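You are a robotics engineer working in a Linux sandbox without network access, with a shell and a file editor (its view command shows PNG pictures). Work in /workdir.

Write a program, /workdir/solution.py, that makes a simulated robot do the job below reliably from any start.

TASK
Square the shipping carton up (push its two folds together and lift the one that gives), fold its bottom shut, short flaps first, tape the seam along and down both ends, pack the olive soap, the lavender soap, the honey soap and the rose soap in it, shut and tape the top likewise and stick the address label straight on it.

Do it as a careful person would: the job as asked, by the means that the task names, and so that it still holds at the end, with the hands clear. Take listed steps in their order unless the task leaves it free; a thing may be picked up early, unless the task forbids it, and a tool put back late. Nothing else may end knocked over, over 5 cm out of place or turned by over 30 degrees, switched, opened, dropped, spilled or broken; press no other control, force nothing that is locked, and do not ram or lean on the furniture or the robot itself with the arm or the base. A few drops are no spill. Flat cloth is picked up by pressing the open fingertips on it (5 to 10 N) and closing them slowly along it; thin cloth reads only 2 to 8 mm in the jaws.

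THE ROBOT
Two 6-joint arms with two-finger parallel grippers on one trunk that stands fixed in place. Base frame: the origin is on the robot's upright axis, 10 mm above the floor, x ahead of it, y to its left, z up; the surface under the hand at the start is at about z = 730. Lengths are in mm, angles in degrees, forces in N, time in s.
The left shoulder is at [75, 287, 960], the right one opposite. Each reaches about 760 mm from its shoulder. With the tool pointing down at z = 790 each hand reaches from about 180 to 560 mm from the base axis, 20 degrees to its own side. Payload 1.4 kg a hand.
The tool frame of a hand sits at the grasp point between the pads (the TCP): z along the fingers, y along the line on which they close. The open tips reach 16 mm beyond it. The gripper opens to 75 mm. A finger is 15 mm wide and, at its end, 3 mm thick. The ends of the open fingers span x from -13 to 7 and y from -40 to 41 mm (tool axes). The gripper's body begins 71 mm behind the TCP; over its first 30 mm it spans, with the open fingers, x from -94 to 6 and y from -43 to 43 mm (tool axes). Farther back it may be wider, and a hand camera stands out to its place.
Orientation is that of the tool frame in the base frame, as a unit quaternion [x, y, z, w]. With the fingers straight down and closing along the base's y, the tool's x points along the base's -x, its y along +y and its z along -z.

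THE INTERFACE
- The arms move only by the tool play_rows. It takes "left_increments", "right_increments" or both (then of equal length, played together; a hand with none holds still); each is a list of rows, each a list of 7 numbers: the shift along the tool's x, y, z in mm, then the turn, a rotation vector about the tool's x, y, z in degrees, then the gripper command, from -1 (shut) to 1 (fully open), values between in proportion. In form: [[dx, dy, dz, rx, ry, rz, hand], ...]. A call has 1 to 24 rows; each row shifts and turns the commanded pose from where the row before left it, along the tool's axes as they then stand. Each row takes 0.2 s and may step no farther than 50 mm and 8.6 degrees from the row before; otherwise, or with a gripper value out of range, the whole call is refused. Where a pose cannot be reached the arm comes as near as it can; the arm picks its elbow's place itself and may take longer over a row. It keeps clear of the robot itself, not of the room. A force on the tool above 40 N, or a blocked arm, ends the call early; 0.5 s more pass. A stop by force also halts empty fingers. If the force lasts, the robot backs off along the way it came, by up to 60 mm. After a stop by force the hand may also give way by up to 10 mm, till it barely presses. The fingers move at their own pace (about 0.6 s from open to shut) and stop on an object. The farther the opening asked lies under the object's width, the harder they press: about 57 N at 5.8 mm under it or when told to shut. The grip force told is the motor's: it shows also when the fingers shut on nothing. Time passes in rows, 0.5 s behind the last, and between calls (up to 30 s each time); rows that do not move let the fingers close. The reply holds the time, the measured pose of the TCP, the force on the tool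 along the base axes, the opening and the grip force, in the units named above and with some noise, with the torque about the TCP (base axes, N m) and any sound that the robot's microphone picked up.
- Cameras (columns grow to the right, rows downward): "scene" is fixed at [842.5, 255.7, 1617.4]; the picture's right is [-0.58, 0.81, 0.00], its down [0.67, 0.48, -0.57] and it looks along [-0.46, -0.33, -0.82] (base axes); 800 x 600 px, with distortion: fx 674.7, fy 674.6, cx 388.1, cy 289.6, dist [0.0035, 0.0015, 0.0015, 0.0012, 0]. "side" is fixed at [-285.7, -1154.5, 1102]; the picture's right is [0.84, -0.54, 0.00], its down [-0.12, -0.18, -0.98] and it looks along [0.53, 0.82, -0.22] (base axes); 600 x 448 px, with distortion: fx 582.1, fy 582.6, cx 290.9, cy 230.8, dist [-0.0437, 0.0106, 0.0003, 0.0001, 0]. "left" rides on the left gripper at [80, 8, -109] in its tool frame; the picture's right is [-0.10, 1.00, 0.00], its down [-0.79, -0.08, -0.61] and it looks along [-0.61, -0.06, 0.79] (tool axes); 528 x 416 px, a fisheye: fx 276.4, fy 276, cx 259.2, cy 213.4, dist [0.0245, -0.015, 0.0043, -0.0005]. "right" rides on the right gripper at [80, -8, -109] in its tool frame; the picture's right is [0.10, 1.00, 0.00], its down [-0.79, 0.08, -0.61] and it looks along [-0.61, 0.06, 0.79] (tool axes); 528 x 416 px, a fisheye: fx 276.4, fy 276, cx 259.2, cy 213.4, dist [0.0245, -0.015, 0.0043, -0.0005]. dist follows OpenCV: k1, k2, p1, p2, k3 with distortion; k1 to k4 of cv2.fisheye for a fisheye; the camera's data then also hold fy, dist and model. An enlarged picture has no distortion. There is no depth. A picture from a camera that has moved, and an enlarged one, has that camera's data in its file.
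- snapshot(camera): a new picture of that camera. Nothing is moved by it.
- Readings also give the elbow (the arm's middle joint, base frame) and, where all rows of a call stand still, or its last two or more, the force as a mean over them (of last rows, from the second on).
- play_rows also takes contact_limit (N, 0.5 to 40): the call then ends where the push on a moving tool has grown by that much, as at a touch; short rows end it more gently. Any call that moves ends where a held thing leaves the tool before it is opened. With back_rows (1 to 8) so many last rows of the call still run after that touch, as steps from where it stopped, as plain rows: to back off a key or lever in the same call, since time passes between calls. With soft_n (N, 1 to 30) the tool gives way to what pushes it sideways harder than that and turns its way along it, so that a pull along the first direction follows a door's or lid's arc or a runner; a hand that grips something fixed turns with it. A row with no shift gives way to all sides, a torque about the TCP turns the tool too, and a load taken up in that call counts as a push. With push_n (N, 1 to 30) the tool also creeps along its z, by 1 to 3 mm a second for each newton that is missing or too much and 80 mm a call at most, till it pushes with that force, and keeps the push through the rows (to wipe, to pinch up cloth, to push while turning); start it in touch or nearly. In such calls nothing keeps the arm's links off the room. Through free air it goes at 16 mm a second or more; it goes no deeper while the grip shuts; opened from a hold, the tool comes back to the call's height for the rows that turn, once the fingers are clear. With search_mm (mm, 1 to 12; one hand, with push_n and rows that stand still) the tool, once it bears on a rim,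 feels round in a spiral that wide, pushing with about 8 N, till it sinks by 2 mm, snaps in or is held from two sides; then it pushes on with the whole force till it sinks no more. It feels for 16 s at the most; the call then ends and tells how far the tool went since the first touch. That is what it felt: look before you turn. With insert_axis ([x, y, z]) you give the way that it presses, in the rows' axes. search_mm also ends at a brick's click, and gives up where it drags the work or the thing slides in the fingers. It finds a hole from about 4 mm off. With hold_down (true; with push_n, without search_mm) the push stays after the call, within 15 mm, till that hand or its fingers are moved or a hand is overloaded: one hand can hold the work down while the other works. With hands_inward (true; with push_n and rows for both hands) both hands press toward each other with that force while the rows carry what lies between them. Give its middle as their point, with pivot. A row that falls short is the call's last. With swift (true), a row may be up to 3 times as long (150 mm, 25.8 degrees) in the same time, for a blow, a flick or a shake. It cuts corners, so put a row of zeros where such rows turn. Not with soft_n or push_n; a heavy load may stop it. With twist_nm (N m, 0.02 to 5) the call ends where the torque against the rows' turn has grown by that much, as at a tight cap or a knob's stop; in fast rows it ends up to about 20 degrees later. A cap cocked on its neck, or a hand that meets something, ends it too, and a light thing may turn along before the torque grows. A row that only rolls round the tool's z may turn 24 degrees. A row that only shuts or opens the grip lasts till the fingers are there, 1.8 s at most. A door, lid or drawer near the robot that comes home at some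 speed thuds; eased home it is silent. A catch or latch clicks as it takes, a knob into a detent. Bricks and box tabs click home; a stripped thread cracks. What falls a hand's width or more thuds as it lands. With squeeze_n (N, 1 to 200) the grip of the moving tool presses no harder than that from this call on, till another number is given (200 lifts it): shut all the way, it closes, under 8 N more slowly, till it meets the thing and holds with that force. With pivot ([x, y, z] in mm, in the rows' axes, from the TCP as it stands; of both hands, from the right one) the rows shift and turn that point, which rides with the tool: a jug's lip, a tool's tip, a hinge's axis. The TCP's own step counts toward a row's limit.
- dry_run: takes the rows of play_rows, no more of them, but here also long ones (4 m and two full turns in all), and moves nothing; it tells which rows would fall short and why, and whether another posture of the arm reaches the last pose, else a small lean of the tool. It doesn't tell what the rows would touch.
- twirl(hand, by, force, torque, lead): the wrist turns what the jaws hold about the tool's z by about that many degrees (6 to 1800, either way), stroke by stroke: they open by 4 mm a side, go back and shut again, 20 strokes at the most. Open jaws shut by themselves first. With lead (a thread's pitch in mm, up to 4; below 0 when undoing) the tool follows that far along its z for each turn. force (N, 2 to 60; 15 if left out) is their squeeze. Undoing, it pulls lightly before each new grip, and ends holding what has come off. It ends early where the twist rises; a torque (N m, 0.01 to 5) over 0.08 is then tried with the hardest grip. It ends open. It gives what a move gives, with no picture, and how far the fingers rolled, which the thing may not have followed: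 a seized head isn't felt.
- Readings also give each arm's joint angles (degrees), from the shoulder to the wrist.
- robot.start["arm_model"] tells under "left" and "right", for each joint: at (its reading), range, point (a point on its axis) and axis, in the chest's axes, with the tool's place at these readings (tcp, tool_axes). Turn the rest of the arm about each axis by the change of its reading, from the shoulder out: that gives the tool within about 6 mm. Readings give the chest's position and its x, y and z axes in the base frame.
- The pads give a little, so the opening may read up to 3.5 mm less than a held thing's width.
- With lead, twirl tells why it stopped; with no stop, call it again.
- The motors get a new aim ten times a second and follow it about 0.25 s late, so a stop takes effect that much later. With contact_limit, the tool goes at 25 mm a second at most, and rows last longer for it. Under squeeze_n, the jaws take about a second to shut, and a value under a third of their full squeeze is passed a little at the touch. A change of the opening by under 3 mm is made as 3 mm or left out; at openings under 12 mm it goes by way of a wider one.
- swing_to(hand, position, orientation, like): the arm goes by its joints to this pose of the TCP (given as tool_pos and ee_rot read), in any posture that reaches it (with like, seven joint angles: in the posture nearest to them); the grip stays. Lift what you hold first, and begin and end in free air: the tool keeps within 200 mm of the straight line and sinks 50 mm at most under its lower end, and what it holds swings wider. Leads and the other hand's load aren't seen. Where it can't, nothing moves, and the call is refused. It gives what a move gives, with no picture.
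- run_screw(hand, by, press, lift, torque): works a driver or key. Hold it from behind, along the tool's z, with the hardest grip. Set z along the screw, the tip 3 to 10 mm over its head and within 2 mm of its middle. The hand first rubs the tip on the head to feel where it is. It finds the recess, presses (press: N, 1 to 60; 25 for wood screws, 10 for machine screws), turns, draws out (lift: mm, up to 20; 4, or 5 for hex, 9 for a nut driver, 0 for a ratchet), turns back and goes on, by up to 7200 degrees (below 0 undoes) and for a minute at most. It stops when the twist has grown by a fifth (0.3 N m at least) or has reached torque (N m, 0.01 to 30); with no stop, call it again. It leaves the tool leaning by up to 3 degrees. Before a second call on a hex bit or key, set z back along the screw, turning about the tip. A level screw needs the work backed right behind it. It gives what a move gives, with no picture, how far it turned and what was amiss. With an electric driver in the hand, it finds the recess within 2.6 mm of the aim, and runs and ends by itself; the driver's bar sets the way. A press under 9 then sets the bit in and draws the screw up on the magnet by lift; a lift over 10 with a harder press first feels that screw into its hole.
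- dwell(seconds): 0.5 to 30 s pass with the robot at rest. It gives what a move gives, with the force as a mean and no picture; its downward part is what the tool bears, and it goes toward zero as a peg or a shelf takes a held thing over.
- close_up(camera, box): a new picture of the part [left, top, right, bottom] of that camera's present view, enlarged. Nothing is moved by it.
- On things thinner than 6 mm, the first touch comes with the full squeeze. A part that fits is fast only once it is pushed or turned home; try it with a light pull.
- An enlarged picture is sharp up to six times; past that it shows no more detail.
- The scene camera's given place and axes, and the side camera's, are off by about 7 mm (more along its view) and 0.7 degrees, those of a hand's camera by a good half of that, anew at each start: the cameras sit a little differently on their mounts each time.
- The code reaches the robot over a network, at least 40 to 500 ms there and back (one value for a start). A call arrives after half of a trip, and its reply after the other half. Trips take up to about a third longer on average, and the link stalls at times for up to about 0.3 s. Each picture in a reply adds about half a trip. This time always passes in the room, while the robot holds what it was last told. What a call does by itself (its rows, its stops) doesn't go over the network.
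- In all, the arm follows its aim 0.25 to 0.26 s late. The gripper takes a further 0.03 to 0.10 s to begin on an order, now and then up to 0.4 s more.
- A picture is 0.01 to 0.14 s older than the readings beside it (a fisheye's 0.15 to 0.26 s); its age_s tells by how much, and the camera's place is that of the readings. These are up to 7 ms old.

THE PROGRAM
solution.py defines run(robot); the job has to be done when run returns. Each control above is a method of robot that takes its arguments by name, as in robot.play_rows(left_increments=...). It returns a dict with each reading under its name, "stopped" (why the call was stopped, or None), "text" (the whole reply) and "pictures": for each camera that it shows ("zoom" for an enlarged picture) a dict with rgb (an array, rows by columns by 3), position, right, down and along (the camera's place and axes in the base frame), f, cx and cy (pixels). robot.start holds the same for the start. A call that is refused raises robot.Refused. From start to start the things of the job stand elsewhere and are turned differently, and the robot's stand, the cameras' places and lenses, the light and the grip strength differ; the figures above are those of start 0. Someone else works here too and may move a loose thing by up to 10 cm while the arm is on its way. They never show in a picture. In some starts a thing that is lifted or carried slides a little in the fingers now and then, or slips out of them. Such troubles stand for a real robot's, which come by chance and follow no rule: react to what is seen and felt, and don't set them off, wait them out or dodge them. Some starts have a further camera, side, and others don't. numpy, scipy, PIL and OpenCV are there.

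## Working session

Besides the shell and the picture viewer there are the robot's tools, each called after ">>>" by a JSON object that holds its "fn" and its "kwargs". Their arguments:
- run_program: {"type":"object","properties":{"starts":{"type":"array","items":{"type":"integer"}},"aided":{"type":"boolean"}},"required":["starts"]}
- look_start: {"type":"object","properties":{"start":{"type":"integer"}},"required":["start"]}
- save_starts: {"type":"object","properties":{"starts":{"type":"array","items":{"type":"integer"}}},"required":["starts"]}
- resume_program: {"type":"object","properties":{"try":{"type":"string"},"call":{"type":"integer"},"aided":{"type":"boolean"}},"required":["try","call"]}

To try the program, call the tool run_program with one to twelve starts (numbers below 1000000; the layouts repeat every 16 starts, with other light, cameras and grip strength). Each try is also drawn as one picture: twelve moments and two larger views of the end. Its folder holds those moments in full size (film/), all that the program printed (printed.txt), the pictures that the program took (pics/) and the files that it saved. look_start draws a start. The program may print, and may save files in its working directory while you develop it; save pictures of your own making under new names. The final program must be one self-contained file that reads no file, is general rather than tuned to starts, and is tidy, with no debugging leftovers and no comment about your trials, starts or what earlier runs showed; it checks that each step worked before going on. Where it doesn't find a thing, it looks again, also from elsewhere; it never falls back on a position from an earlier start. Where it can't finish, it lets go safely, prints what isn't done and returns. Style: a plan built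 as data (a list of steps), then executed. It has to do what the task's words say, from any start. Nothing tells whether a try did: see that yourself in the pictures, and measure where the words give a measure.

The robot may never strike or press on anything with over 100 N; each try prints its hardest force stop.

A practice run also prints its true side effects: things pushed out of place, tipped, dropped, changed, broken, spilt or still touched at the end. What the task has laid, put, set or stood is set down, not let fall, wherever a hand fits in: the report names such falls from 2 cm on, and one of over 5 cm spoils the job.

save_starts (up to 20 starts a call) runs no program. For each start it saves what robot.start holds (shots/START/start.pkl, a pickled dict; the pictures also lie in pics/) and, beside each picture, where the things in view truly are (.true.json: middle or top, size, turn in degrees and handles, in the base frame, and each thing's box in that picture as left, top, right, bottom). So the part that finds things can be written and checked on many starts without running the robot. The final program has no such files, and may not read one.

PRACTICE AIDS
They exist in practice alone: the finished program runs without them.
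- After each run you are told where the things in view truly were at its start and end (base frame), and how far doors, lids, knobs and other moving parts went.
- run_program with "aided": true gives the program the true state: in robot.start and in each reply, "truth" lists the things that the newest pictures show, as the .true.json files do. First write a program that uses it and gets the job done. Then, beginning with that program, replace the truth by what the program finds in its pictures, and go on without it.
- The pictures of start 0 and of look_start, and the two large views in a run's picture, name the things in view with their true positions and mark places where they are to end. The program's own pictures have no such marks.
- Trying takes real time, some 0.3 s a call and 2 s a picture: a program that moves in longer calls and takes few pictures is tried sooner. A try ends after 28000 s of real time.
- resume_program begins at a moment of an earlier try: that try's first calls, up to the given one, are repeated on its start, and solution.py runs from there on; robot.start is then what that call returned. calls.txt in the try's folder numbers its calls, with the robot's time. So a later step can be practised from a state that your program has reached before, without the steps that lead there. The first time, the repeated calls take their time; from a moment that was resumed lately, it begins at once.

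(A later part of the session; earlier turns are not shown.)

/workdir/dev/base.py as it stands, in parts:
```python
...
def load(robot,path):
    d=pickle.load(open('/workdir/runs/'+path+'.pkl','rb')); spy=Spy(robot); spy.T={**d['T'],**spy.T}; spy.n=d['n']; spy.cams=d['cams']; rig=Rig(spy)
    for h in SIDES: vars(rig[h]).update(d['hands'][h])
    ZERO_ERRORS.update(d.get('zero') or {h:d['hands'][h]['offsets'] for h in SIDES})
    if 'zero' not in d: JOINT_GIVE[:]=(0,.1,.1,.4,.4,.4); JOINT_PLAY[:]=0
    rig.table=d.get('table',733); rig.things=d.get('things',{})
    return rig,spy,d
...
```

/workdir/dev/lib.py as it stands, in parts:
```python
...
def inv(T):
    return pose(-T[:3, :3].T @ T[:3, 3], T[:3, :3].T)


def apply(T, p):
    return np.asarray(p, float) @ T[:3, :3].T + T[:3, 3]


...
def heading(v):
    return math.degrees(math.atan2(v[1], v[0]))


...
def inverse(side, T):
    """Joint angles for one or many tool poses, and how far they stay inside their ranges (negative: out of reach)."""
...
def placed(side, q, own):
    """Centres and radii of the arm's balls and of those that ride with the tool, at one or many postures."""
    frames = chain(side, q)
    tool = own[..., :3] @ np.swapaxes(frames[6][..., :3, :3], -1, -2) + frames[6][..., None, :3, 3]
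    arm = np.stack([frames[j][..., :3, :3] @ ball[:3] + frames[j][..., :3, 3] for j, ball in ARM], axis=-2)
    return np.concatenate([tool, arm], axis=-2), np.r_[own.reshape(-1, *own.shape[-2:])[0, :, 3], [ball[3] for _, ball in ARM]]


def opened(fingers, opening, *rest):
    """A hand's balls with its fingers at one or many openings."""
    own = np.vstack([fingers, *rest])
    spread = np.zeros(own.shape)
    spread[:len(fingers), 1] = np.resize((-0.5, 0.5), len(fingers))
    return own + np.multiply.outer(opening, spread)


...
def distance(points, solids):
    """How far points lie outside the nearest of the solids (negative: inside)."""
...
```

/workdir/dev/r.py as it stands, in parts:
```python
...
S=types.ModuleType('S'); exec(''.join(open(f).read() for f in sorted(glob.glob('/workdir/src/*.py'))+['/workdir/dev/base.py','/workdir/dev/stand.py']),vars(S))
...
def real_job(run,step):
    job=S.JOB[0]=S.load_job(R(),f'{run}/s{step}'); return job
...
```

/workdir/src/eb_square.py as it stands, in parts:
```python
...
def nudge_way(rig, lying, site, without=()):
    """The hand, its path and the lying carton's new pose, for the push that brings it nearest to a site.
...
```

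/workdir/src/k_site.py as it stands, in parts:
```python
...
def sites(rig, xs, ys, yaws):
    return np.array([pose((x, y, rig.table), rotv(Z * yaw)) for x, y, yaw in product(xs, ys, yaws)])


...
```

View /workdir/dev/m.png

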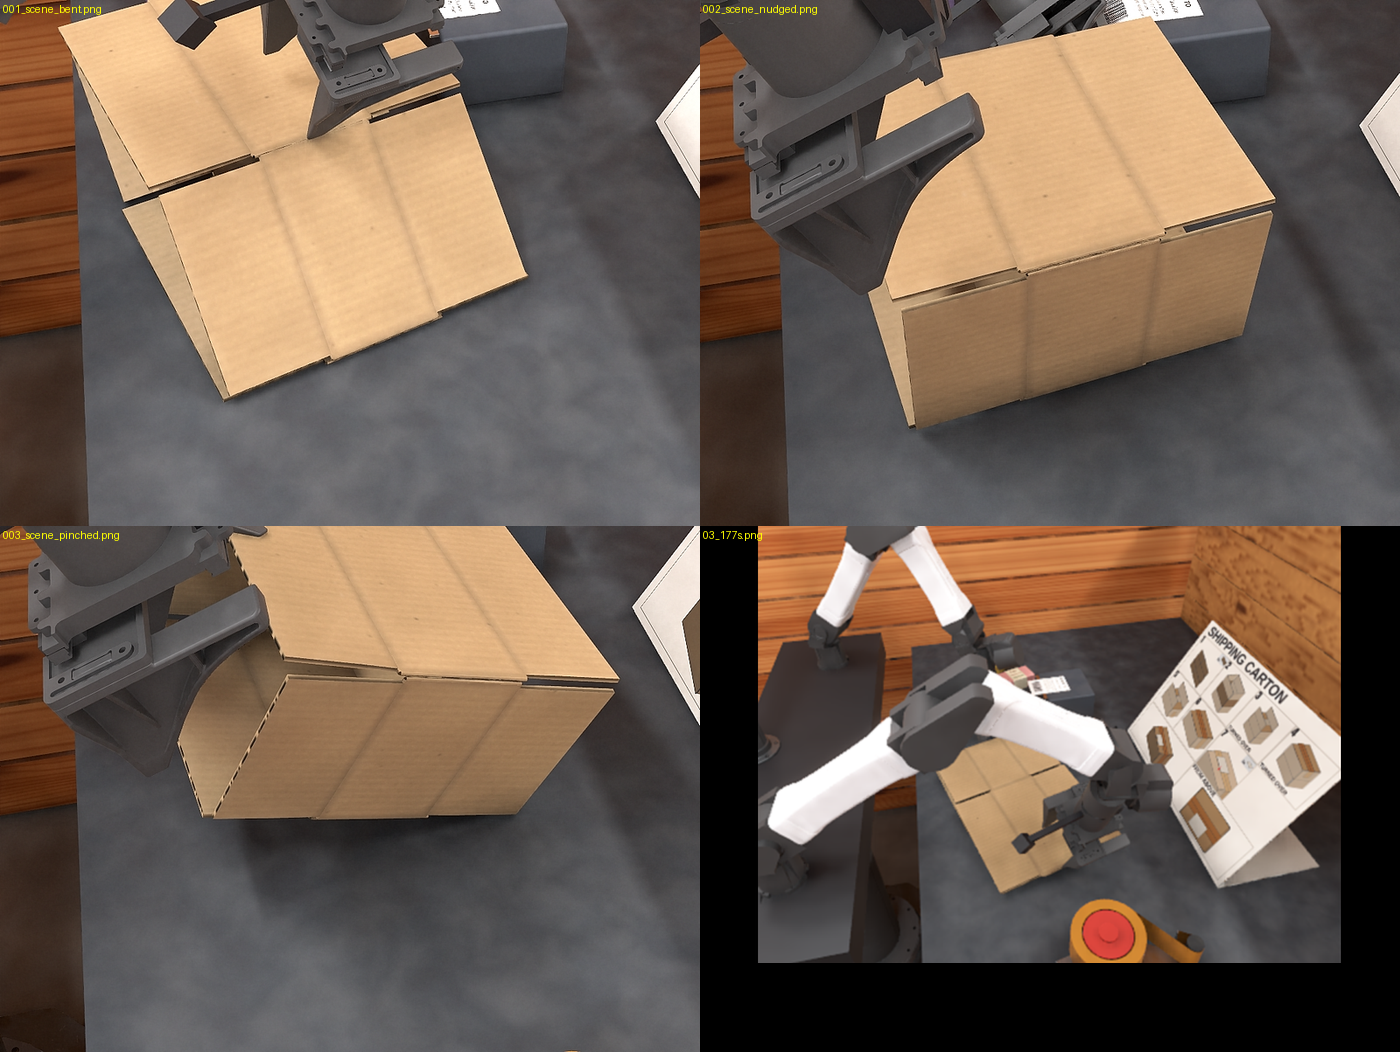

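```bash
cd /workdir; cat src/ab_room.py; sed -n '/^def end_way/,/^def /p' src/h_turn.py; cat dev/r.py
```

```text
# ---------------------------------------------------------------- keeping clear

class Trouble(Exception):
    """A step did not come out as it should."""


def check(fact, otherwise):
    if not fact:
        raise Trouble(otherwise)


def possible(rehearse, *arguments):
    with suppress(Trouble):
        rehearse(*arguments)
        return True
    return False


def first_possible(choices, rehearse):
    """The first of some choices with which a rehearsal goes through, and what that gives."""
    *earlier, last = choices
    for choice in earlier:
        with suppress(Trouble):
            return choice, rehearse(choice)
    return last, rehearse(last)


def block(place, low, high):
    """A solid box, given by two opposite corners in the axes of a pose."""
    low, high = vec(*low), vec(*high)
    return inv(place @ pose((low + high) / 2)), np.abs(high - low) / 2


BEAM = block(np.eye(4), (-100, -440, 700), (140, 440, 895))
MAST = block(np.eye(4), (-200, -90, 895), (20, 90, 1800))
BEAM_CORE = block(np.eye(4), (-100, -430, 835), (138, 430, 835))
NO_LOAD = np.zeros((0, 4))
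FINGER = np.array([(6, 3, 16), (-6, 3, 16), (6, 6, 0), (-19, 6, 0), (6, 12, -16), (-14, 12, -16), (-34, 12, -16),
                   (7, 20, -33), (-20, 20, -33), (-52, 20, -33), (8, 28, -50), (-18, 28, -50), (-44, 28, -50),
                   (-72, 26, -44), (-94, 28, -52)], float)  # x, thickness, z
FINGERS = np.array([(x, s * y, z, 0) for x, thickness, z in FINGER for y in (0, thickness) for s in (-1, 1)])
PALM = np.array([(x, y, z, 0) for x in (-94, -68, -42, -16, 9) for y in (-43, 43) for z in (-68, -87)]
                + [(-44, 0, z, 30) for z in (-105, -135, -170)] + [(x, 0, -123, 9) for x in (5, 25, 45, 65)]
                + [(-78, 0, -90, 18), (-5, 0, -75, 14), (86, 0, -121, 22)], float)  # balls: x, y, z, radius
JAW = ((0, 2, 10, 9), (-8, 3, -10, 15), (-6, 8, -34, 16), (-34, 6, -29, 15), (-8, 15, -56, 19), (-46, 14, -54, 19), (-82, 18, -57, 16))
JAWS = np.array([vec(*ball) * (1, s, 1, 1) for ball in JAW for s in (-1, 1)])
FIST = np.array([(-22, 0, -78, 36), (-66, 0, -78, 36), (-44, 0, -125, 33), (-44, 0, -170, 30), (10, 0, -123, 14),
                 (36, 0, -123, 13), (60, 0, -123, 13), (86, 0, -121, 20)], float)
ARM = [(1, (0, 0, 90, 40)), (1, (0, 0, 180, 42)), (2, (0, 0, 0, 57)), (2, (-53, 40, 31, 46)), (2, (-53, -40, 31, 46)),
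       (2, (-60, 0, 95, 35)), (2, (-64, 0, 135, 35)), (2, (-64, 0, 172, 35)), (2, (-61, 0, 215, 44)), (3, (-2, 0, 3, 48)),
       (3, (-5, 0, 27, 43)), (3, (-68, 0, 58, 34)), (3, (-72, 0, 82, 31)), (4, (0, 0, 12, 30))]  # joint, ball
ATTITUDES = np.array([rotv(Z * way) @ rotv(Y * -tilt) @ rotv(Z * (roll - way)) @ down()
                      for tilt in range(12, 76, 8) for way in range(0, 360, 15) for roll in range(0, 360, 15)])


def fingertips(normal, slope=15):
    """Poses that touch a plane through the origin with the very tips of the shut fingers."""
    own = np.vstack([FINGERS, PALM])
    heights = normal @ ATTITUDES @ (own[:, :3] - TIP).T - own[:, 3]
    lowest = heights[:, :8].min(1)
    rise = (heights[:, 8:] - lowest[:, None]) / np.linalg.norm(own[8:, :3] - TIP, axis=1)
    return np.array([touching(-lowest[k] * normal, ATTITUDES[k]) for k in np.flatnonzero(rise.min(1) > sn(slope))])


def slipping(tips, normal):
    """How readily shut fingertips in these poses slide on a plane, from 0 to 1. They bite only when they lean sideways."""
    own = np.abs(normal @ tips[:, :3, :3])
    return np.maximum(step(own[:, 1], 0.6, 0.25), step(own[:, 0], 0.3, 0.55))


def placed(side, q, own):
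    """Centres and radii of the arm's balls and of those that ride with the tool, at one or many postures."""
    frames = chain(side, q)
    tool = own[..., :3] @ np.swapaxes(frames[6][..., :3, :3], -1, -2) + frames[6][..., None, :3, 3]
    arm = np.stack([frames[j][..., :3, :3] @ ball[:3] + frames[j][..., :3, 3] for j, ball in ARM], axis=-2)
    return np.concatenate([tool, arm], axis=-2), np.r_[own.reshape(-1, *own.shape[-2:])[0, :, 3], [ball[3] for _, ball in ARM]]


def opened(fingers, opening, *rest):
    """A hand's balls with its fingers at one or many openings."""
    own = np.vstack([fingers, *rest])
    spread = np.zeros(own.shape)
    spread[:len(fingers), 1] = np.resize((-0.5, 0.5), len(fingers))
    return own + np.multiply.outer(opening, spread)


def bulk(side, q, opening, load):
    return placed(side, q, opened(JAWS, opening, FIST, load))


def sweep(side, poses, opening, load=NO_LOAD, margin=0):
    """An arm's balls at some poses: their centres where they truly are and where the robot reckons, and their radii."""
    q = inverse(side, np.array(poses))[0]
    centres, radii = bulk(side, [q, q - ZERO_ERRORS[side]], opening, load)
    return centres.reshape(2, -1, 3), np.tile(radii + margin, len(q))


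def hidden(eyes, points, centres, radii):
    """Whether a ball lies between each eye and each point."""
    line = points - eyes[..., None, :]
    off = centres - eyes[..., None, :]
    length = (line**2).sum(-1)[..., None]
    both = line @ np.swapaxes(off, -1, -2)
    s = np.clip(both / length, 0, 1)
    return ((off**2).sum(-1)[..., None, :] - 2 * s * both + s * s * length < radii**2).any(-1)


def distance(points, solids):
    """How far points lie outside the nearest of the solids (negative: inside)."""
    least = np.full(np.shape(points)[:-1], 999.0)
    for inside, half in solids:
        d = np.abs(apply(inside, points)) - half
        least = np.minimum(least, np.linalg.norm(np.maximum(d, 0), axis=-1) + np.minimum(d.max(-1), 0))
    return least


def off_body(points, radii):
    """How far an arm's balls stay outside the zones that the robot keeps free round its beam and that arm's upper part."""
    lower, upper = (points[..., k - len(ARM), None, None, :] for k in (0, 1))
    line = lower + (upper - lower) * np.linspace(-1, 1, 4)[:, None]
    tips_and_camera = points[..., (0, 1, len(FINGERS) + len(PALM) - 1), None, :]
    return np.minimum((distance(points, [BEAM_CORE]) - 30 - np.maximum(radii, 22)).min(-1),
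                      np.linalg.norm(tips_and_camera - line, axis=-1).min((-1, -2)) - 80)


def lattice(low, high, gap=45):
    return np.array(list(product(*(np.linspace(a, b, 2 + int((b - a) / gap)) for a, b in zip(low, high)))))


def carried(poses, points):
    """Points given in the axes of a pose, at each of many poses."""
    poses = np.asarray(poses)
    return np.asarray(points, float) @ np.swapaxes(poses[..., :3, :3], -1, -2) + poses[..., None, :3, 3]


class Room:
    """The obstacles round one arm, and the force that its fingertips are to exert among them."""

    def __init__(self, table, solids, other=None, push=None):
        self.table, self.solids, self.other, self.push = table, solids, other, push

    def clearance(self, side, q, opening=0.0, load=NO_LOAD):
        own = opened(FINGERS, opening, PALM, load)
        points, radii = placed(side, q, own)
        least = (distance(points, self.solids) - radii).min(-1)
        # The table's height is known better than the rest, and the fingertips may touch it.
        least = np.minimum(least, 3 * (points[..., 16:, 2] - radii[16:] - self.table).min(-1))
        # The robot keeps the posture that is asked for off itself, not the one that results.
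        asked = (q if self.push is None else leaned(side, q, [(self.push, TIP)])) - ZERO_ERRORS[side]
        least = np.minimum(least, off_body(*placed(side, asked, own)))
        if self.other is not None:
            for posture, others in zip((q, asked), self.other[0]):
                points, radii = bulk(side, posture, opening, load)
                gaps = (cdist(points.reshape(-1, 3), others) - self.other[1]).min(1)
                least = np.minimum(least, (gaps.reshape(points.shape[:-1]) - radii).min(-1))
        return least

    def ease(self, side, paths, opening=0.0, load=NO_LOAD):
        """A mark for each path, from its least clearance and joint margin; one over zero can be gone."""
        paths = np.asarray(paths)
        if len(paths) > 1 and paths[..., 0, 0].size > 700:
            return np.concatenate([self.ease(side, half, opening, load) for half in np.array_split(paths, 2)])
        q, margin = inverse(side, paths)
        marks = 1.5 * margin.min(-1)
        fit = marks > 0
        if fit.any():
            both = np.stack([marks[fit], self.clearance(side, q[fit], opening, load).min(-1)])
            marks[fit] = np.minimum(both, 18).min(0) + 0.1 * np.minimum(both, 30).min(0) + 0.02 * np.minimum(both, 50).sum(0)
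        return marks

    def choose(self, side, paths, what, opening=0.0, load=NO_LOAD, dislike=0.0, judged=slice(None)):
        """The easiest of some paths, judged by all or some of their poses."""
        paths = np.asarray(paths)
        marks = self.ease(side, paths[:, judged], opening, load)
        if marks.max() < 1:
            raise Trouble(f"the {side} hand has no clear way to {what}")
        return paths[np.where(marks < 1, -999, marks - dislike).argmax()]

    def route(self, side, start, end, opening, load):
        """Poses to go through by the joints, from one pose to another."""
        ends = [start, end]
        near = [shift(0, 0, up) @ T @ shift(0, 0, -back) for T in ends for up, back in
                ((0, 60), (0, 130), (70, 0), (150, 0), (240, 0), (100, 80))]
        near += [pose(70 * level(way) + 80 * Z) @ T for T in ends for way in range(0, 360, 90)]
        q, margin = inverse(side, np.array(ends + near))
        high = [(a, *rest) for a in (q[0, 0], q[1, 0], 0) for rest in ((-5, 85, 55, 0, 0), (-25, 115, 45, 0, 0))]
        raised = [np.clip(a - lift, JOINT_LOW + 5, JOINT_HIGH - 5) for a in q[:2]
                  for lift in (vec(0, 15, 0, 0, 0, 0), vec(0, 35, 0, 0, 0, 0))]
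        nodes = np.vstack([q[:2], q[2:][margin[2:] > 5], high, raised])
        at_ends = self.clearance(side, q[:2], opening, load) - 1
        needed = min(*at_ends, 2) - 3
        costs = np.abs((nodes[:, None] - nodes) * (1.5, 1.5, 1, 1, 1, 1)).max(-1) + 8
        least = np.full(costs.shape, np.nan)
        while True:
            before = dijkstra(costs, indices=0, return_predecessors=True)[1]
            way = [1]
            while way[0] != 0:
                way.insert(0, before[way[0]])
            untried = [(a, b) for a, b in zip(way, way[1:]) if np.isnan(least[a, b])]
            if not untried:
                break
            for a, b in untried:
                steps = np.linspace(nodes[a], nodes[b], int(costs[a, b] / 2))
                clearance = self.clearance(side, steps, opening, load)
                wanted = (at_ends + 0.7 * np.abs(steps[:, None] - q[:2]).max(-1)).min(1, initial=25)
                least[a, b] = clearance.min()
                costs[a, b] += 20 * (wanted - clearance).max(initial=0) + 1000 * (least[a, b] < needed)
        check(least[way[:-1], way[1:]].min() >= needed, f"no way is clear for the {side} hand")
        return forward(side, nodes[way[1:]])
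def end_way(rig, side, boxes, stops, without=(), half=79):
    """The way for a fingertip that comes to one of the carton's ends, goes with it and leaves it; stops are abreast of it."""
    rooms = [Room(rig.table, rig.solids("carton", *without) + [block(box, (-98, -half, 0), (98, half, 171))])
             for box in (boxes[0], *boxes, boxes[-1])]
    out = -X if side == "left" else X
    ways = np.array([stops[0] @ pose(24 * out), *stops, stops[-1] @ pose(24 * out)]) @ END_TIPS[side][:, None]
    keep = inverse(side, ways)[1].min(1) > 0
    marks = np.min([room.ease(side, ways[keep, k:k + 1]) for k, room in enumerate(rooms)], axis=0)
    check(marks.max(initial=0) > (6 if without else 2), f"no clear way leads the {side} hand to the carton's end")
    tips = END_TIPS[side][keep]
    return ways[keep][(marks + 25 * np.minimum(marks - 7, 0) - 15 * tips[:, :3, 2] @ out - 40 * slipping(tips, out)).argmax()]


def clasp_ways(rig, boxes, stops, without=()):
"""real perception offline: job=real_job(run,step); pview(job,png)"""
import os,sys,types,json,glob,pickle,numpy as np
os.environ['OFFLINE']='1'
S=types.ModuleType('S'); exec(''.join(open(f).read() for f in sorted(glob.glob('/workdir/src/*.py'))+['/workdir/dev/base.py','/workdir/dev/stand.py']),vars(S))
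class R:
    Refused=KeyError
    def __init__(s): s.start=pickle.load(open(sorted(glob.glob('/workdir/shots/*/start.pkl'))[0],'rb'))
    def snapshot(s,camera): return dict(pictures={camera:s.p})
def real_job(run,step):
    job=S.JOB[0]=S.load_job(R(),f'{run}/s{step}'); return job
def pview(job,f):
    p=json.load(open(f[:-3]+'json')); p['rgb']=S.cv2.imread(f)[...,::-1]; job.rig.robot.r.p=p
    return job.look(f.split('_')[-1][:-4])
def pics(run): return sorted(glob.glob(f'/workdir/runs/{run}/pics/*.png'),key=lambda f:int(f.split('/')[-1].split('_')[0]))
```

```bash
cd /workdir; cat src/j_label.py; sed -n '/def travel/,/def grip/p' src/b_rig.py; sed -n '/def solids/,/def travel/p' src/b_rig.py | head -30
```

```text
# ---------------------------------------------------------------- the label

LABEL_TIP = vec(-32, 0, 0)  # where the fingertips hold it, from its middle
PINCHES = np.array(list(product(range(-45, 46, 15), (1, -1), (5, 15, 25, 35))))  # skew, way, dip
LABEL_BALLS = np.array([(x, y, 0, 18) for x in (-25, 0, 25) for y in (-15, 15)], float)
SHEET = block(HERE, (-45, -30, -0.5), (45, 30, 0.5))
DABBING = ON_TOP[::3]
DABS = [(x, y * (-1)**k) for k, x in enumerate((36, 12, -12, -36)) for y in (-20, 0, 20)]
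LABEL_SPOTS = np.array([turn(Z, way) @ shift(x, y) for way, x, y in product((0, 180), (-25, 0), (-38, 38))])


def label_grasp(skew, way, dip):
    """The tool on the label's free end, one finger above and one below it. It bends the label, but does not twist it."""
    return touching(LABEL_TIP - X * abs(skew) / 15, rotv(Y * dip) @ rotv(Z * skew) @ axes(X, way * Z))


def peel_ways(feeder):
    """For each pinch, the way to the label's free end and off the feeder with it."""
    stops = feeder @ np.array([shift(x, 0, 75 + z) for x, z in ((-50, 0), (0, 0), (-80, 8), (-90, 50))])
    return np.array([stops @ label_grasp(*pinch) for pinch in PINCHES])


def laying_grasp(skew, way):
    """The grasp, steepened and if need be canted, with which the hand stays off the surface that the label is laid on."""
    body = np.vstack([FINGERS[16:], PALM])
    for cant, dip in product(range(0, 25, 4), (32, 38, 44)):
        grasp = shift(0, 0, 20 * sn(cant)) @ turn(X, -way * cant) @ label_grasp(skew, way, dip)
        if (apply(grasp, body[:, :3])[:, 2] - body[:, 3]).min() > 2:
            break
    return grasp, cant


LAYING_GRASPS, LAYING_CANTS = map(np.array, zip(*[laying_grasp(skew, way) for skew, way, _ in PINCHES]))


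def lay_ways(top):
    """For each pinch and spot, the way that lays the label on the carton, its far end first, and leaves it."""
    stops = top @ LABEL_SPOTS[:, None] @ [shift(x, 0, z) for x, z in ((14, 80), (14, 42), (4, 24), (0, 4), (-30, 8), (-45, 50))]
    return np.array([stops @ grasp for grasp in LAYING_GRASPS])


def dab_ways(spot, places):
    """A fingertip's poses over the label and at some places on it, for many attitudes of the hand."""
    return spot @ np.array([shift(*places[0], 50)] + [shift(x, y) for x, y in places]) @ DABBING[:, None]


def pin_way(rig, side, laying, spot):
    """The way by which the other hand comes to hold the label's far end down, while one is laying it."""
    room = Room(rig.table, rig.solids("carton"), sweep(side, [laying], 12))
    return room.choose(OTHER[side], dab_ways(spot, [(28, 0)]), "the label", dislike=30 * DABBING[:, 2, 2])


def label_ways(job, box):
    """The hand that takes the label, its ways off the feeder and onto the carton, and where the label is to lie."""
    rig, top = job.rig, box @ shift(0, 0, job.rim + 4)
    peels, lays = peel_ways(job.scene["label"]), lay_ways(top)
    room = Room(rig.table, rig.solids("label", "carton") + carton_solids(box, job.rim, job.flaps))
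    marks = np.array([np.minimum(room.ease(side, peels, 30)[:, None], Room(rig.table, rig.solids("carton"))
                                 .ease(side, np.concatenate(lays), 12).reshape(lays.shape[:2])) for side in SIDES])
    check(marks.max() > 8, "no hand has a clear way to the label")
    marks = np.where(marks < 8, -999, marks - (np.abs(PINCHES) @ (0.1, 0, 0.1) + 0.7 * LAYING_CANTS)[:, None])
    ways = [(own[k, n], side, peels[k], lays[k, n], top @ LABEL_SPOTS[n])
            for side, own in zip(SIDES, marks) for n, k in enumerate(own.argmax(0)) if own[k, n] > -999]
    return max(ways, key=lambda way: way[0] + 15 * possible(pin_way, rig, way[1], way[3][3], way[4]))[1:]


def clear_feeder(job):
    """Slide the shut carton aside where it blocks the way to the label."""
    rig = job.rig
    job.see("label")
    if possible(label_ways, job, job.box):
        return
    boxes = sites(rig, range(340, 501, 20), range(-380, 121, 25), range(-100, -49, 10))
    feeder = [block(job.scene["label"], (-300, -60, 0), (0, 60, 75))]
    dislike = (wanting(np.min([space(rig, [blend(job.box, box, s) for box in boxes], BOX_BODY) for s in (0.5, 1)], axis=0), 12, 40)
               + wanting(job.scene.inland(carried(boxes, BOX_BODY)).min(1), 0, 30)
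               + 2 * wanting(distance(carried(boxes, BOX_BODY), feeder).min(1), -30, 50) + remoteness(boxes, job.box) / 40)

    def rehearse(box):
        label_ways(job, box)
        clasp_ways(rig, *shove_way(job.sites["work"], box, job.rim))

    shove_box(job, first_workable(boxes, dislike, rehearse, "label the carton"), lambda: label_ways(job, job.box))


def label_slip(job, side, peel):
    """See, by the other hand's camera, how far the label has slid and turned in the fingers, in the tool's axes."""
    job.rig.travel(side, peel[-1])
    seat = inv(peel[1]) @ job.scene["label"] @ shift(0, 0, 75)
    flat, droop, views = job.rig[side].pose @ seat, math.degrees(math.asin(abs(seat[1, 0]))), []

    def hanging(values):
        return turn(Y, droop + values[3], LABEL_TIP) @ slid(pose(LABEL_TIP), values) @ pose(-LABEL_TIP)

    def sheet(values):
        return apply(flat @ hanging(values), corners(SHEET))

    for _ in range(3):
        view = job.watch([OTHER[side]], sheet((30, 0, 0, 4)), 66, 280, views, 0.5 * flat[:3, 0])
        views.append(view)
        values, shown, amiss = fit([view], [[evidence(view, paper_look)]], lambda v: [[sheet(v)]], (0, 0, 0, 4),
                                   (3, 3, 4, 5), stiffness=vec(3, 3, 20, 1))
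        record(job, 'seat', [view], flat=flat, got=values)
        log('  label slip', I(values), round(droop), round(shown, 2), round(amiss, 2))
        if shown > 0.25 and amiss < 0.15:
            return seat @ hanging((*values[:3], 0)) @ inv(seat @ hanging((0, 0, 0, 0)))
    view = job.watch([OTHER[side]], apply(job.scene["label"], corners(LABEL[0])), 68, 330)
    if settle([view], [([evidence(view, paper_look)], LABEL)], job.scene["label"])[1] > 0.6:
        job.rig[side].release()
        raise Trouble("the label has stayed on the feeder")
    return HERE


def pinch_label(rig, side):
    rig[side].take("label", inv(label_grasp(0, 1, 0)), 0, (0, 0, 0), LABEL_BALLS)
    rig.grip({side: 0})


def peel_label(job):
    """Draw the label off the feeder, noting the hand, the way that it goes, and the label's way and spot on the carton."""
    rig = job.rig
    clear_feeder(job)
    side, peel, lay, spot = label_ways(job, job.box)
    log('  label', side, I(apply(inv(job.scene["label"]) @ peel[1], (0, 0, 100)) - apply(inv(job.scene["label"]), peel[1][:3, 3])), rel(job.box, spot), possible(pin_way, rig, side, lay[3], spot))
    job.approach({side: peel}, 30)
    rig.move({side: peel[1]}, speed=50)
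    job.peeled = side, peel, inv(spot) @ lay, inv(job.box) @ spot
    pinch_label(rig, side)
    DEV(job, 'shut', [side], peel[1][:3, 3], 260)
    rig.move({side: peel[2:]}, speed=40)


def press_label(rig, side, on):
    """Press a fingertip on the label, deeper and deeper till the push is felt. Tells the shift that this takes."""
    rig.move({side: shift(0, 0, 20) @ on}, speed=60)
    idle, lower = rig[side].force[2], rig.land({side: on})[side]
    for deeper in (2, 2, 2, 2, 3):
        lower = shift(0, 0, -deeper) @ lower
        rig.move({side: lower @ on}, push={side: (-3 * Z, TIP)})
        log('   press', deeper, round(rig[side].force[2] - idle, 1))
        if rig[side].force[2] > idle + 2.5:
            break
    return lower


def lay_label(job, side, peel, lay, spot):
    """Lay the label on the carton, hold it down if the other hand reaches it, and draw the fingers out from under it."""
    rig, spot, other = job.rig, job.box @ spot, OTHER[side]
    slipped = spot @ lay @ inv(label_slip(job, side, peel))
    lay = shift(0, 0, (apply(spot @ lay[3], TIP) - apply(slipped[3], TIP))[2]) @ slipped
    job.free(other, lay)
    rig.travel(side, lay[0])
    rig.move({side: lay[1:3]}, speed=40)
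    lower = rig.land({side: lay[3]})[side]
    rig[side].release()
    job.label, away = spot, {side: lay[5]}
    with suppress(Trouble):
        over, on = pin_way(rig, side, lay[3], spot)
        rig.grip({other: 0})
        rig.travel(other, over)
        away[other] = over
        press_label(rig, other, on)
    DEV(job, 'laid', SIDES, spot[:3, 3], 260)
    rig.grip({side: 12})
    rig.move({side: lower @ lay[4]}, speed=30)
    rig.ease_off(*SIDES)
    rig.move(away, speed=60)


def find_label(job, sides=SIDES):
    """Note where the label lies on the carton; tells whether it does."""
    views = []
    for _ in range(2):
        views.append(job.watch(sides, apply(job.label, corners(SHEET)), 70, 280, views))
        place, shown, _ = settle(views[-1:], [([evidence(views[-1], paper_look)], [SHEET])], job.label)
        record(job, 'stuck', views[-1:]); log('  stuck', rel(job.box, place), round(shown, 2))
        if shown > 0.6 and apart(place, job.label)[0] < 50:
            job.label = place
            return True
    return False


def stick_label(job):
    if job.label is None:
        if not any(job.rig[side].holds for side in SIDES):
            peel_label(job)
        lay_label(job, *job.peeled)
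    side = job.peeled[0]
    pinch_label(job.rig, side)  # in case it has stayed on the finger
    job.free(side)
    if not find_label(job, [OTHER[side]]):
        job.label = None
        raise Trouble("the label is not on the carton")
    job.rig[side].release()


def smooth_label(job):
    rig, ways, raised = job.rig, dab_ways(job.label, DABS), shift(0, 0, 12)
    side, k = job.either_hand(ways[:, (0, 1, -1)], "the label", 0, 30 * DABBING[:, 2, 2])
    job.approach({side: ways[k]}, 0)
    lower = press_label(rig, side, ways[k, 1])
    rig.move({side: [by @ T for T in ways[k, 1:] for by in (raised, *[lower] * 4, raised)]}, speed=120,
             push={side: (np.outer((0, 0, 3, 3, 0, 0) * len(DABS), -Z), TIP)})
    rig.move({side: shift(0, 0, 50) @ ways[k, -1]})
    check(find_label(job), "the label is not on the carton")
    check(abs(wrap(heading((inv(job.box) @ job.label)[:, 0]), 180)) < 8, "the label is not straight")
    def travel(self, side, T, *without):
        """Go to a pose in free air by a way that is clear."""
        hand = self[side]
        self.swing({side: self.room(side, *without).route(side, hand.goal, T, max(hand.opening, hand.width), hand.load)})
        if vec(*apart(hand.pose, T)) @ (1, 2) > 40:
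            hand.give_up_aim()
            raise Trouble(f"the {side} hand has not got where it should")
        if hand.astray:
            with suppress(self.robot.Refused):
                self.note(self.robot.swing_to(hand=side, position=hand.aim[:3, 3].tolist(), like=joints_told(side, hand.joints),
                                              orientation=Rotation.from_matrix(hand.aim[:3, :3]).as_quat().tolist()))
                hand.astray = False

    def feel_table(self, side, T):
        """Lower a hand that is over a pose in which it should just touch; tells how much higher it does."""
        hand = self[side]
        for believed in (1, 3, 6, 6):  # The joints' friction may feel like a touch.
            touched = self.move({side: shift(0, 0, -14) @ T}, speed=20, contact_limit=4)
            if not touched or hand.pose[2, 3] < T[2, 3] + believed:
                break
        return hand.pose[2, 3] - T[2, 3]

    def land(self, poses, speed=40):
        """Lower hands onto poses, making up for how far the joints' friction holds them back. Tells the shifts that this takes."""
        self.move({side: shift(0, 0, 7) @ T for side, T in poses.items()}, speed=speed)
        lags = {side: (apply(self[side].pose, TIP) - apply(T, TIP))[2] - 7 for side, T in poses.items()}
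        log('   lag', I(lags.values()))
        lower = {side: shift(0, 0, -np.clip(lag, -3, 12)) for side, lag in lags.items()}
        self.move({side: lower[side] @ T for side, T in poses.items()}, speed=speed)
        return lower

    def ease_off(self, *sides):
        self.move({side: self[side].goal for side in sides}, speed=80)

    def grip(self, openings, squeeze=200):
    def solids(self, *without):
        return [BEAM, MAST] + [solid for name, own in self.things.items() if name not in without for solid in own]

    def room(self, side, *without, more=()):
        """What one hand has to keep clear of: the table, the things on it and the other arm."""
        other = self[OTHER[side]]
        return Room(self.table, self.solids(*without) + list(more), sweep(other.side, [other.pose], other.width, other.load))

    def move(self, paths, speed=150.0, spin=40.0, push=None, **options):
        """Take each hand through its poses (mm and degrees a second), exerting the forces in push on the way.

        Tells whether it ended at a touch that was asked for; any other stop is a trouble."""
        hands, ahead = [self[side] for side in paths], []
        for hand in hands:
            path = np.reshape(paths[hand.side], (-1, 4, 4))
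            hand.pressing_at = path[-1]
            forces, at = (push or {}).get(hand.side, (np.zeros(3), TIP))
            ahead.append([hand.to_read(lean(hand.side, T, [(F, at), hand.burden]))
                          for T, F in zip(path, np.broadcast_to(forces, (len(path), 3)))])
        ahead = [[own[min(k, len(own) - 1)] for own in ahead] for k in range(max(map(len, ahead)))]
        stuck = 0
        while ahead:
            aims = [[hand.aim for hand in hands]]
            for target in ahead:
                legs = list(zip(aims[-1], target))
                spans = np.array([apart(*leg) for leg in legs]) / (0.2 * min(speed, 240), 0.2 * min(spin, 42))
                n = max(1, math.ceil(spans.max() - 1e-6))
                aims += [[blend(*leg, (i + 1) / n) for leg in legs] for i in range(n)]
            done, short = self.play(hands, aims[:25], options)
            if self.reply["stopped"]:
```

```bash
cd /workdir/dev; cat > q1.py <<'E'
from r import *
job=real_job('104_start199',6); rig=job.rig
print('label est',job.scene['label'][:3,3],S.heading(job.scene['label'][:3,0]),'table',rig.table)
side,path,end=S.nudge_way(rig,job.lying,job.sites['stand'])
L=S.inv(job.scene['label'])
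for T in path:
    q=S.inverse(side,T[None])[0]
    own=S.opened(S.FINGERS,0.,S.PALM,S.NO_LOAD); p,r=S.placed(side,q,own)
    d=S.distance(p,rig.things['label'])[0]-r; k=d.argmin(); print(side,round(d.min(),1),k,own[k] if k<len(own) else 'arm',np.round(S.apply(L,p[0,k])), 'tool z',np.round(T[:3,2],2),'x',np.round(T[:3,0],2))
    # label points in the tool
    pts=S.apply(S.inv(T)@job.scene['label'],[(-45,-30,75),(-45,0,75),(-45,30,75),(-22,-50,75),(-14,-59,75)])
    print('   ',np.round(pts).astype(int).tolist())
E
python3 q1.py; cat ../src/k_site.py
```

```text
label est [551.2 140.4 748.8] -0.6250000000000001 table 748.8172763170214
left 35.6 56 [-94.   0. -52.   0.] [-78.  28.  89.] tool z [ 0.6 -0.6 -0.6] x [-0.8 -0.4 -0.4]
    [[-92, -34, 7], [-104, -12, -9], [-116, 10, -26], [-104, -49, 31], [-107, -56, 41]]
left 27.8 59 [-94.  28. -52.   0.] [-72.  26.  70.] tool z [ 0.6 -0.6 -0.6] x [-0.8 -0.4 -0.4]
    [[-96, -17, -9], [-108, 5, -26], [-120, 27, -42], [-107, -32, 15], [-111, -39, 24]]
left 7.2 59 [-94.  28. -52.   0.] [-50.   3.  70.] tool z [ 0.5 -0.6 -0.6] x [-0.9 -0.3 -0.4]
    [[-90, 1, -33], [-100, 23, -51], [-110, 45, -69], [-103, -13, -9], [-107, -20, 0]]
left 4.7 59 [-94.  28. -52.   0.] [-31. -22.  70.] tool z [ 0.5 -0.6 -0.6] x [-0.9 -0.2 -0.4]
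    [[-81, 17, -57], [-89, 39, -76], [-97, 61, -95], [-96, 5, -33], [-101, -1, -24]]
left 4.7 59 [-94.  28. -52.   0.] [-33.   2.  70.] tool z [ 0.5 -0.6 -0.6] x [-0.9 -0.2 -0.4]
    [[-77, 0, -40], [-85, 22, -59], [-93, 44, -79], [-92, -12, -17], [-97, -18, -7]]


# ---------------------------------------------------------------- where to work

WOBBLES = ((0, 0, 0), (7, 7, 3), (-7, -7, 3), (7, -7, -3), (-7, 7, -3))


def sites(rig, xs, ys, yaws):
    return np.array([pose((x, y, rig.table), rotv(Z * yaw)) for x, y, yaw in product(xs, ys, yaws)])


def space(rig, poses, body):
    """How far a body stays from the things that are not to be moved."""
    return distance(carried(poses, body), rig.solids("carton", *SOAPS)).min(-1)


def remoteness(poses, place):
    """How far some poses are from one on the table, a turn counting as it would at the carton's corner."""
    return np.linalg.norm((poses - place)[:, :2] * (100, 100, 0, 1), axis=(1, 2))


def wanting(value, least, plenty):
    """A penalty that is nothing where there is plenty, and huge under the least."""
    return 6 * step(value, plenty, least) + 100 * (value < least) + np.maximum(0, least - value)


def first_workable(poses, dislike, rehearse, what):
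    """The least disliked pose at and round which a rehearsal goes through; those near one that fails are tried later."""
    best = (0, None)
    for _ in range(60):
        k, passed = dislike.argmin(), 0
        with suppress(Trouble):
            for wobble in WOBBLES:
                rehearse(slid(poses[k], wobble))
                passed += 1
        best = max(best, (passed * (1 if dislike[k] < 100 else 0.1), k), key=lambda tried: tried[0])
        if passed == len(WOBBLES):
            break
        away = remoteness(poses, poses[k])
        dislike = dislike + 1000 * (away < 1) + 2 * step(away, 60, 0)
    check(best[0], f"there is no room to {what}")
    log('  site', what.split()[0], I(poses[best[1]][:2, 3]), round(heading(poses[best[1]][:3, 0])), 'd', round(dislike[best[1]] % 1000), *[best[0]] * (best[0] < 5))
    return poses[best[1]]


def work_site(job):
    rig = job.rig
    boxes = sites(rig, range(400, 521, 10), range(-300, 41, 20), range(-64, -45, 3))
    taping = np.minimum(*(stroke_marks(rig, boxes @ shift(0, 0, rim + 4), SOAPS) for rim in (RIM_BOTTOM_UP, RIM_UPRIGHT)))
    dislike = (wanting(space(rig, boxes, BOX_BODY), 18, 50) + wanting(taping, 1, 18)
               + wanting(job.scene.inland(carried(boxes, BOX_BODY)).min(1), -15, 25)
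               + np.abs(yaws_of(boxes) + 53) / 3 + np.linalg.norm(boxes[:, :2, 3] - (425, -150), axis=1) / 30)

    def rehearse(box):
        clasp_ways(rig, *shove_way(box, box), SOAPS)
        for rim in (RIM_BOTTOM_UP, RIM_UPRIGHT):
            wedge_way(rig, box, rim, SOAPS)
            rehearse_tape(rig, box @ turn(Z, -3 * (rim == RIM_BOTTOM_UP)), rim, SOAPS)  # folding turns the empty carton a little
        for rim, k in product((RIM_BOTTOM_UP, RIM_UPRIGHT), range(4)):
            ramp_way(rig, box, rim, k, SOAPS)

    return first_workable(boxes, dislike, rehearse, "shut the carton")


def turning_site(job):
    rig, work = job.rig, job.sites["work"]
    boxes = sites(rig, range(350, 501, 15), range(-290, 81, 25), (-94, -86, -78, -70, -62))
    dislike = (wanting(space(rig, boxes, ROLL_ROOM), 18, 45) + wanting(job.scene.inland(carried(boxes, BOX_BODY)).min(1), -15, 15)
               + np.abs(yaws_of(boxes) + 82) / 6 + np.linalg.norm((boxes - work)[:, :2, 3], axis=1) / 30)

    def rehearse(box):
        rehearse_turn(job, box, SOAPS)
        clasp_ways(rig, *shove_way(work, box), SOAPS)

    return first_workable(boxes, dislike, rehearse, "turn the carton over")


def packing_site(job):
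    rig, work, rolled = job.rig, job.sites["work"], job.sites["turn"] @ ROLLED
    boxes = sites(rig, range(320, 481, 15), range(-140, 101, 20), range(-146, -113, 8))
    reach = inverse("left", boxes[:, None, None] @ PACK_POSES[:2, np.abs(PACKINGS[:, 1]) == 12])[1].max(2).min(1)
    across = np.array([wrap(heading(box[:3, 3] - ARM_BASE["left"]) - heading(box[:3, 1])) for box in boxes])
    ways = np.array([[blend(box, end, s) for end in (work, rolled) for s in (0.25, 0.5, 0.75)] for box in boxes])
    dislike = (wanting(space(rig, boxes, BOX_BODY), 15, 45) + wanting(space(rig, ways, BOX_BODY).min(1), 5, 25)
               + wanting(job.scene.inland(carried(boxes, BOX_BODY)).min(1), -60, 10) + wanting(reach, 2, 15)
               + wanting(-np.abs(across), -14, -5) + np.linalg.norm((boxes - work)[:, :2, 3], axis=1) / 40)

    def rehearse(box):
        for k in range(4):
            berth_pose(rig, box, k, 4)
        for start, end in ((rolled, box), (box, work)):
            pinch_way(job, tow_stops(start, end), RIM_UPRIGHT, without=SOAPS)

    return first_workable(boxes, dislike, rehearse, "pack the carton")


def squaring_site(job):
    rig, flat = job.rig, job.lying
    poses = np.concatenate([[flat], sites(rig, range(320, 501, 15), range(-280, 81, 20), range(-104, -63, 8))])
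    room = Room(rig.table, rig.solids("carton", *SOAPS))
    marks = [(room.ease(side, (poses[:, None, None] @ ways[:, judged]).reshape(len(poses) * len(ways), -1, 4, 4), opening)
              .reshape(len(poses), -1) - leaning_dislike(ways)).max(1)
             for side, ways, judged, opening in (("left", HOLD_WAYS, [0, 2], 0), ("right", LIFT_WAYS, [0, 2, 10, 13, 17], 75))]
    dislike = (wanting(space(rig, poses, SQUARING_ROOM), 12, 40)
               + wanting(job.scene.inland(carried(poses, TUBE_BODY)).min(1), -10, 15) + 2 * wanting(np.min(marks, axis=0), 3, 20)
               + np.abs(yaws_of(poses) + 88) / 8 + np.linalg.norm((poses - flat)[:, :2, 3], axis=1) / 80)
    dislike += 2 * wanting(carried(poses, [(0, -121, 0)])[:, 0, 0], 262, 300)
    dislike += wanting(-poses[:, 1, 3] + job.scene["label"][1, 3], -80, 100)
    ways = np.array([[dragged(flat, T, s) for s in (0.35, 0.7)] for T in poses])
    dislike += 15 * step(space(rig, ways, FLAT_BODY[::2]).min(1), 15, -15)
    dislike[0] -= 4
    for k in np.flatnonzero(dislike < dislike.min() + 5):
        with suppress(Trouble):
            for wobble in WOBBLES:
                rehearse_standing(job, slid(poses[k], wobble), SOAPS)
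            dislike[k] -= 5

    def rehearse(lying):
        room.choose("left", lying @ HOLD_WAYS, "the fold")
        room.choose("right", lying @ LIFT_WAYS, "the fold", 75)

    return first_workable(poses, dislike, rehearse, "square the carton")


def standing_site(job):
    rig, square = job.rig, job.sites["square"]
    poses = np.array([square @ swerve(far, angle) for far in range(-150, 151, 15) for angle in range(-48, 17, 4)])
    dislike = (wanting(space(rig, poses, STANDING_ROOM), 12, 35)
               + wanting(space(rig, [blend(square, T, 0.5) for T in poses], TUBE_BODY), 8, 25)
               + wanting(job.scene.inland(carried(poses, TUBE_BODY)).min(1), -20, 15) + remoteness(poses, square) / 40)

    def rehearse(lying):
        box = rehearse_standing(job, lying, SOAPS)
        pinch_way(job, tow_stops(box, blend(box, job.sites["work"], 0.65)), RIM_BOTTOM_UP, without=SOAPS)
        pushed = nudge_way(rig, nudge_way(rig, square, lying, SOAPS)[2], lying, SOAPS)[2]
        check_site(pushed, lying, 35)

    return first_workable(poses, dislike, rehearse, "stand the carton up")


def choose_sites(job):
    job.sites["work"] = work_site(job)
    job.sites["turn"] = turning_site(job)
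    job.sites["pack"] = packing_site(job)
    job.sites["square"] = squaring_site(job)
    job.sites["stand"] = standing_site(job)


def make_room(job):
    """Move the soaps that lie where the carton or the hands have to go, or out of the left hand's reach."""
    scene, work, turning, square = job.scene, job.sites["work"], job.sites["turn"], job.sites["square"]
    zones = [block(blend(work, turning, s), (-134, -99, 0), (134, 99, 50)) for s in (0, 0.5)]
    zones += [block(turning, (-140, -120, 0), (140, 130, 50)), block(job.sites["pack"], (-160, -110, 0), (160, 110, 50))]
    if job.box is None:
        zones += [block(square, (-170, -55, 0), (320, 55, 50)), block(job.sites["stand"], (-132, -135, 0), (132, 150, 50))]
        zones += [block(dragged(job.lying, square, s), (-111 - 18 * s, -121 - 18 * s, 0), (261 + 18 * s, 121 + 18 * s, 50))
                  for s in (0.33, 0.67, 1)]
    if job.handled:
        job.see(job.handled)
    job.handled, slack = None, 0
    for _ in range(12):
        handy = {name: [within_reach(job, side, name) for side in SIDES] for name in SOAPS}
        amiss = [name for name in SOAPS
                 if distance(apply(scene[name], SOAP_OUTLINE), zones).min() < -slack or not handy[name][0] and job.attempt < 5]
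        if not amiss:
            return
        name = max(amiss, key=lambda name: (any(handy[name]), not handy[name][0]))
        job.see(name)
        if not within_reach(job, "left", name):
            fetch_soap(job, name, soap_grasp(-30))
            continue
        spots = free_spots(job, name, zones, slack)
        crowding = (np.linalg.norm(spots[:, None, :2, 3] - spots[:, :2, 3], axis=-1) < 100).sum(1) / max(len(spots), 1)
        way = shift_way(job, name, spots, np.minimum(distance(spots[:, :3, 3], zones), 110) / 15 - np.linspace(0, 3, len(spots))
                        + np.clip(left_marks(job, name, spots, PACK_GRASP), 0, 15) - 8 * (len(amiss) - 1) * crowding)
        if way:
            shift_soap(job, name, *way)
        else:
            slack += 8
    raise Trouble("a soap is still in the way")


def look_round(job):
    """Calibrate the arms on the table's things, and find them all."""
    views, disagreement = survey(job.rig)
    check(disagreement < 0.6, "the pictures of the table do not agree")
    record(job, 'survey', views)
    find_all(job, views)


def find_all(job, views):
    rig, scene = job.rig, job.scene
    for view in views:
        note_robot(view, rig[view.side].mount @ rig[view.side].mount_error)
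    scene.find_table(views)
    missing = [name for name in KINDS if name not in scene.places and not scene.find(name, views)]
    if missing:
        views += job.overview()
    for name in missing:
        check(scene.find(name, views), f"the {name} is not to be seen")
    for alike in (YELLOWISH, PINKISH):
        by_hue = sorted((scene[name] for name in alike), key=lambda place: heading(soap_tint(views, place)))
        for name, place in zip(alike, by_hue):
            scene.note(name, place)
    job.note_tube(scene["carton"], 2)
```

```bash
cd /workdir/dev; cat tr.py; cat > q2.py <<'E'
import glob,pickle,sys,os
for run in sorted(glob.glob('/workdir/runs/089_*')+glob.glob('/workdir/runs/101_*')+glob.glob('/workdir/runs/104_*')):
    fs=sorted(glob.glob(run+'/rec_*_label.pkl'))
    s=sorted(glob.glob(run+'/rec_*_survey.pkl'))
    if not fs or not s: continue
    a,b=[pickle.load(open(f,'rb'))['allT'].get('address label') for f in (s[0],fs[0])]
    if a and b: print(os.path.basename(run),{k:(a.get(k),v) for k,v in b.items() if k in('middle','top','tilt','tipped') or 'tilt' in k})
E
python3 q2.py 2>&1 | cut -c1-170
```

```text
"""tr.py RUN name: true places of a thing through the records, when changed"""
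from u import *
import sys
last=None
for p in sorted(glob.glob(f'/workdir/runs/{sys.argv[1]}/rec_*.pkl')):
    d=pickle.load(open(p,'rb'))
    now=[(n,I(t['centre']),t['yaw'],t.get('tilt')) for n,t in d['allT'].items() if sys.argv[2] in n and 'centre' in t]
    if now!=last: print(os.path.basename(p)[4:-4],*now)
    last=now
089_start144 {'tilt': (0, 0)}
089_start147 {'tilt': (0, 0)}
089_start148 {'tilt': (0, 0)}
089_start151 {'tilt': (0, 0)}
089_start152 {'tilt': (0, 0)}
089_start153 {'tilt': (0, 0)}
089_start154 {'tilt': (0, 0)}
089_start155 {'tilt': (0, 0)}
089_start156 {'tilt': (0, 0)}
089_start157 {'tilt': (0, 0)}
089_start159 {'tilt': (0, 0)}
101_start169 {'tilt': (0, 0)}
101_start170 {'tilt': (0, 0)}
101_start171 {'tilt': (0, 0)}
101_start177 {'tilt': (0, 0)}
101_start178 {'tilt': (0, 0)}
101_start181 {'tilt': (0, 0)}
101_start182 {'tilt': (0, 0)}
101_start189 {'tilt': (0, 0)}
101_start190 {'tilt': (0, 0)}
101_start191 {'tilt': (0, 0)}
104_start192 {'tilt': (0, 0)}
104_start193 {'tilt': (0, 0)}
104_start195 {'tilt': (0, 0)}
104_start196 {'tilt': (0, 0)}
104_start198 {'tilt': (0, 0)}
104_start199 {'tilt': (0, 77)}
104_start200 {'tilt': (0, 0)}
104_start201 {'tilt': (0, 0)}
104_start202 {'tilt': (0, 0)}
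104_start204 {'tilt': (0, 0)}
```

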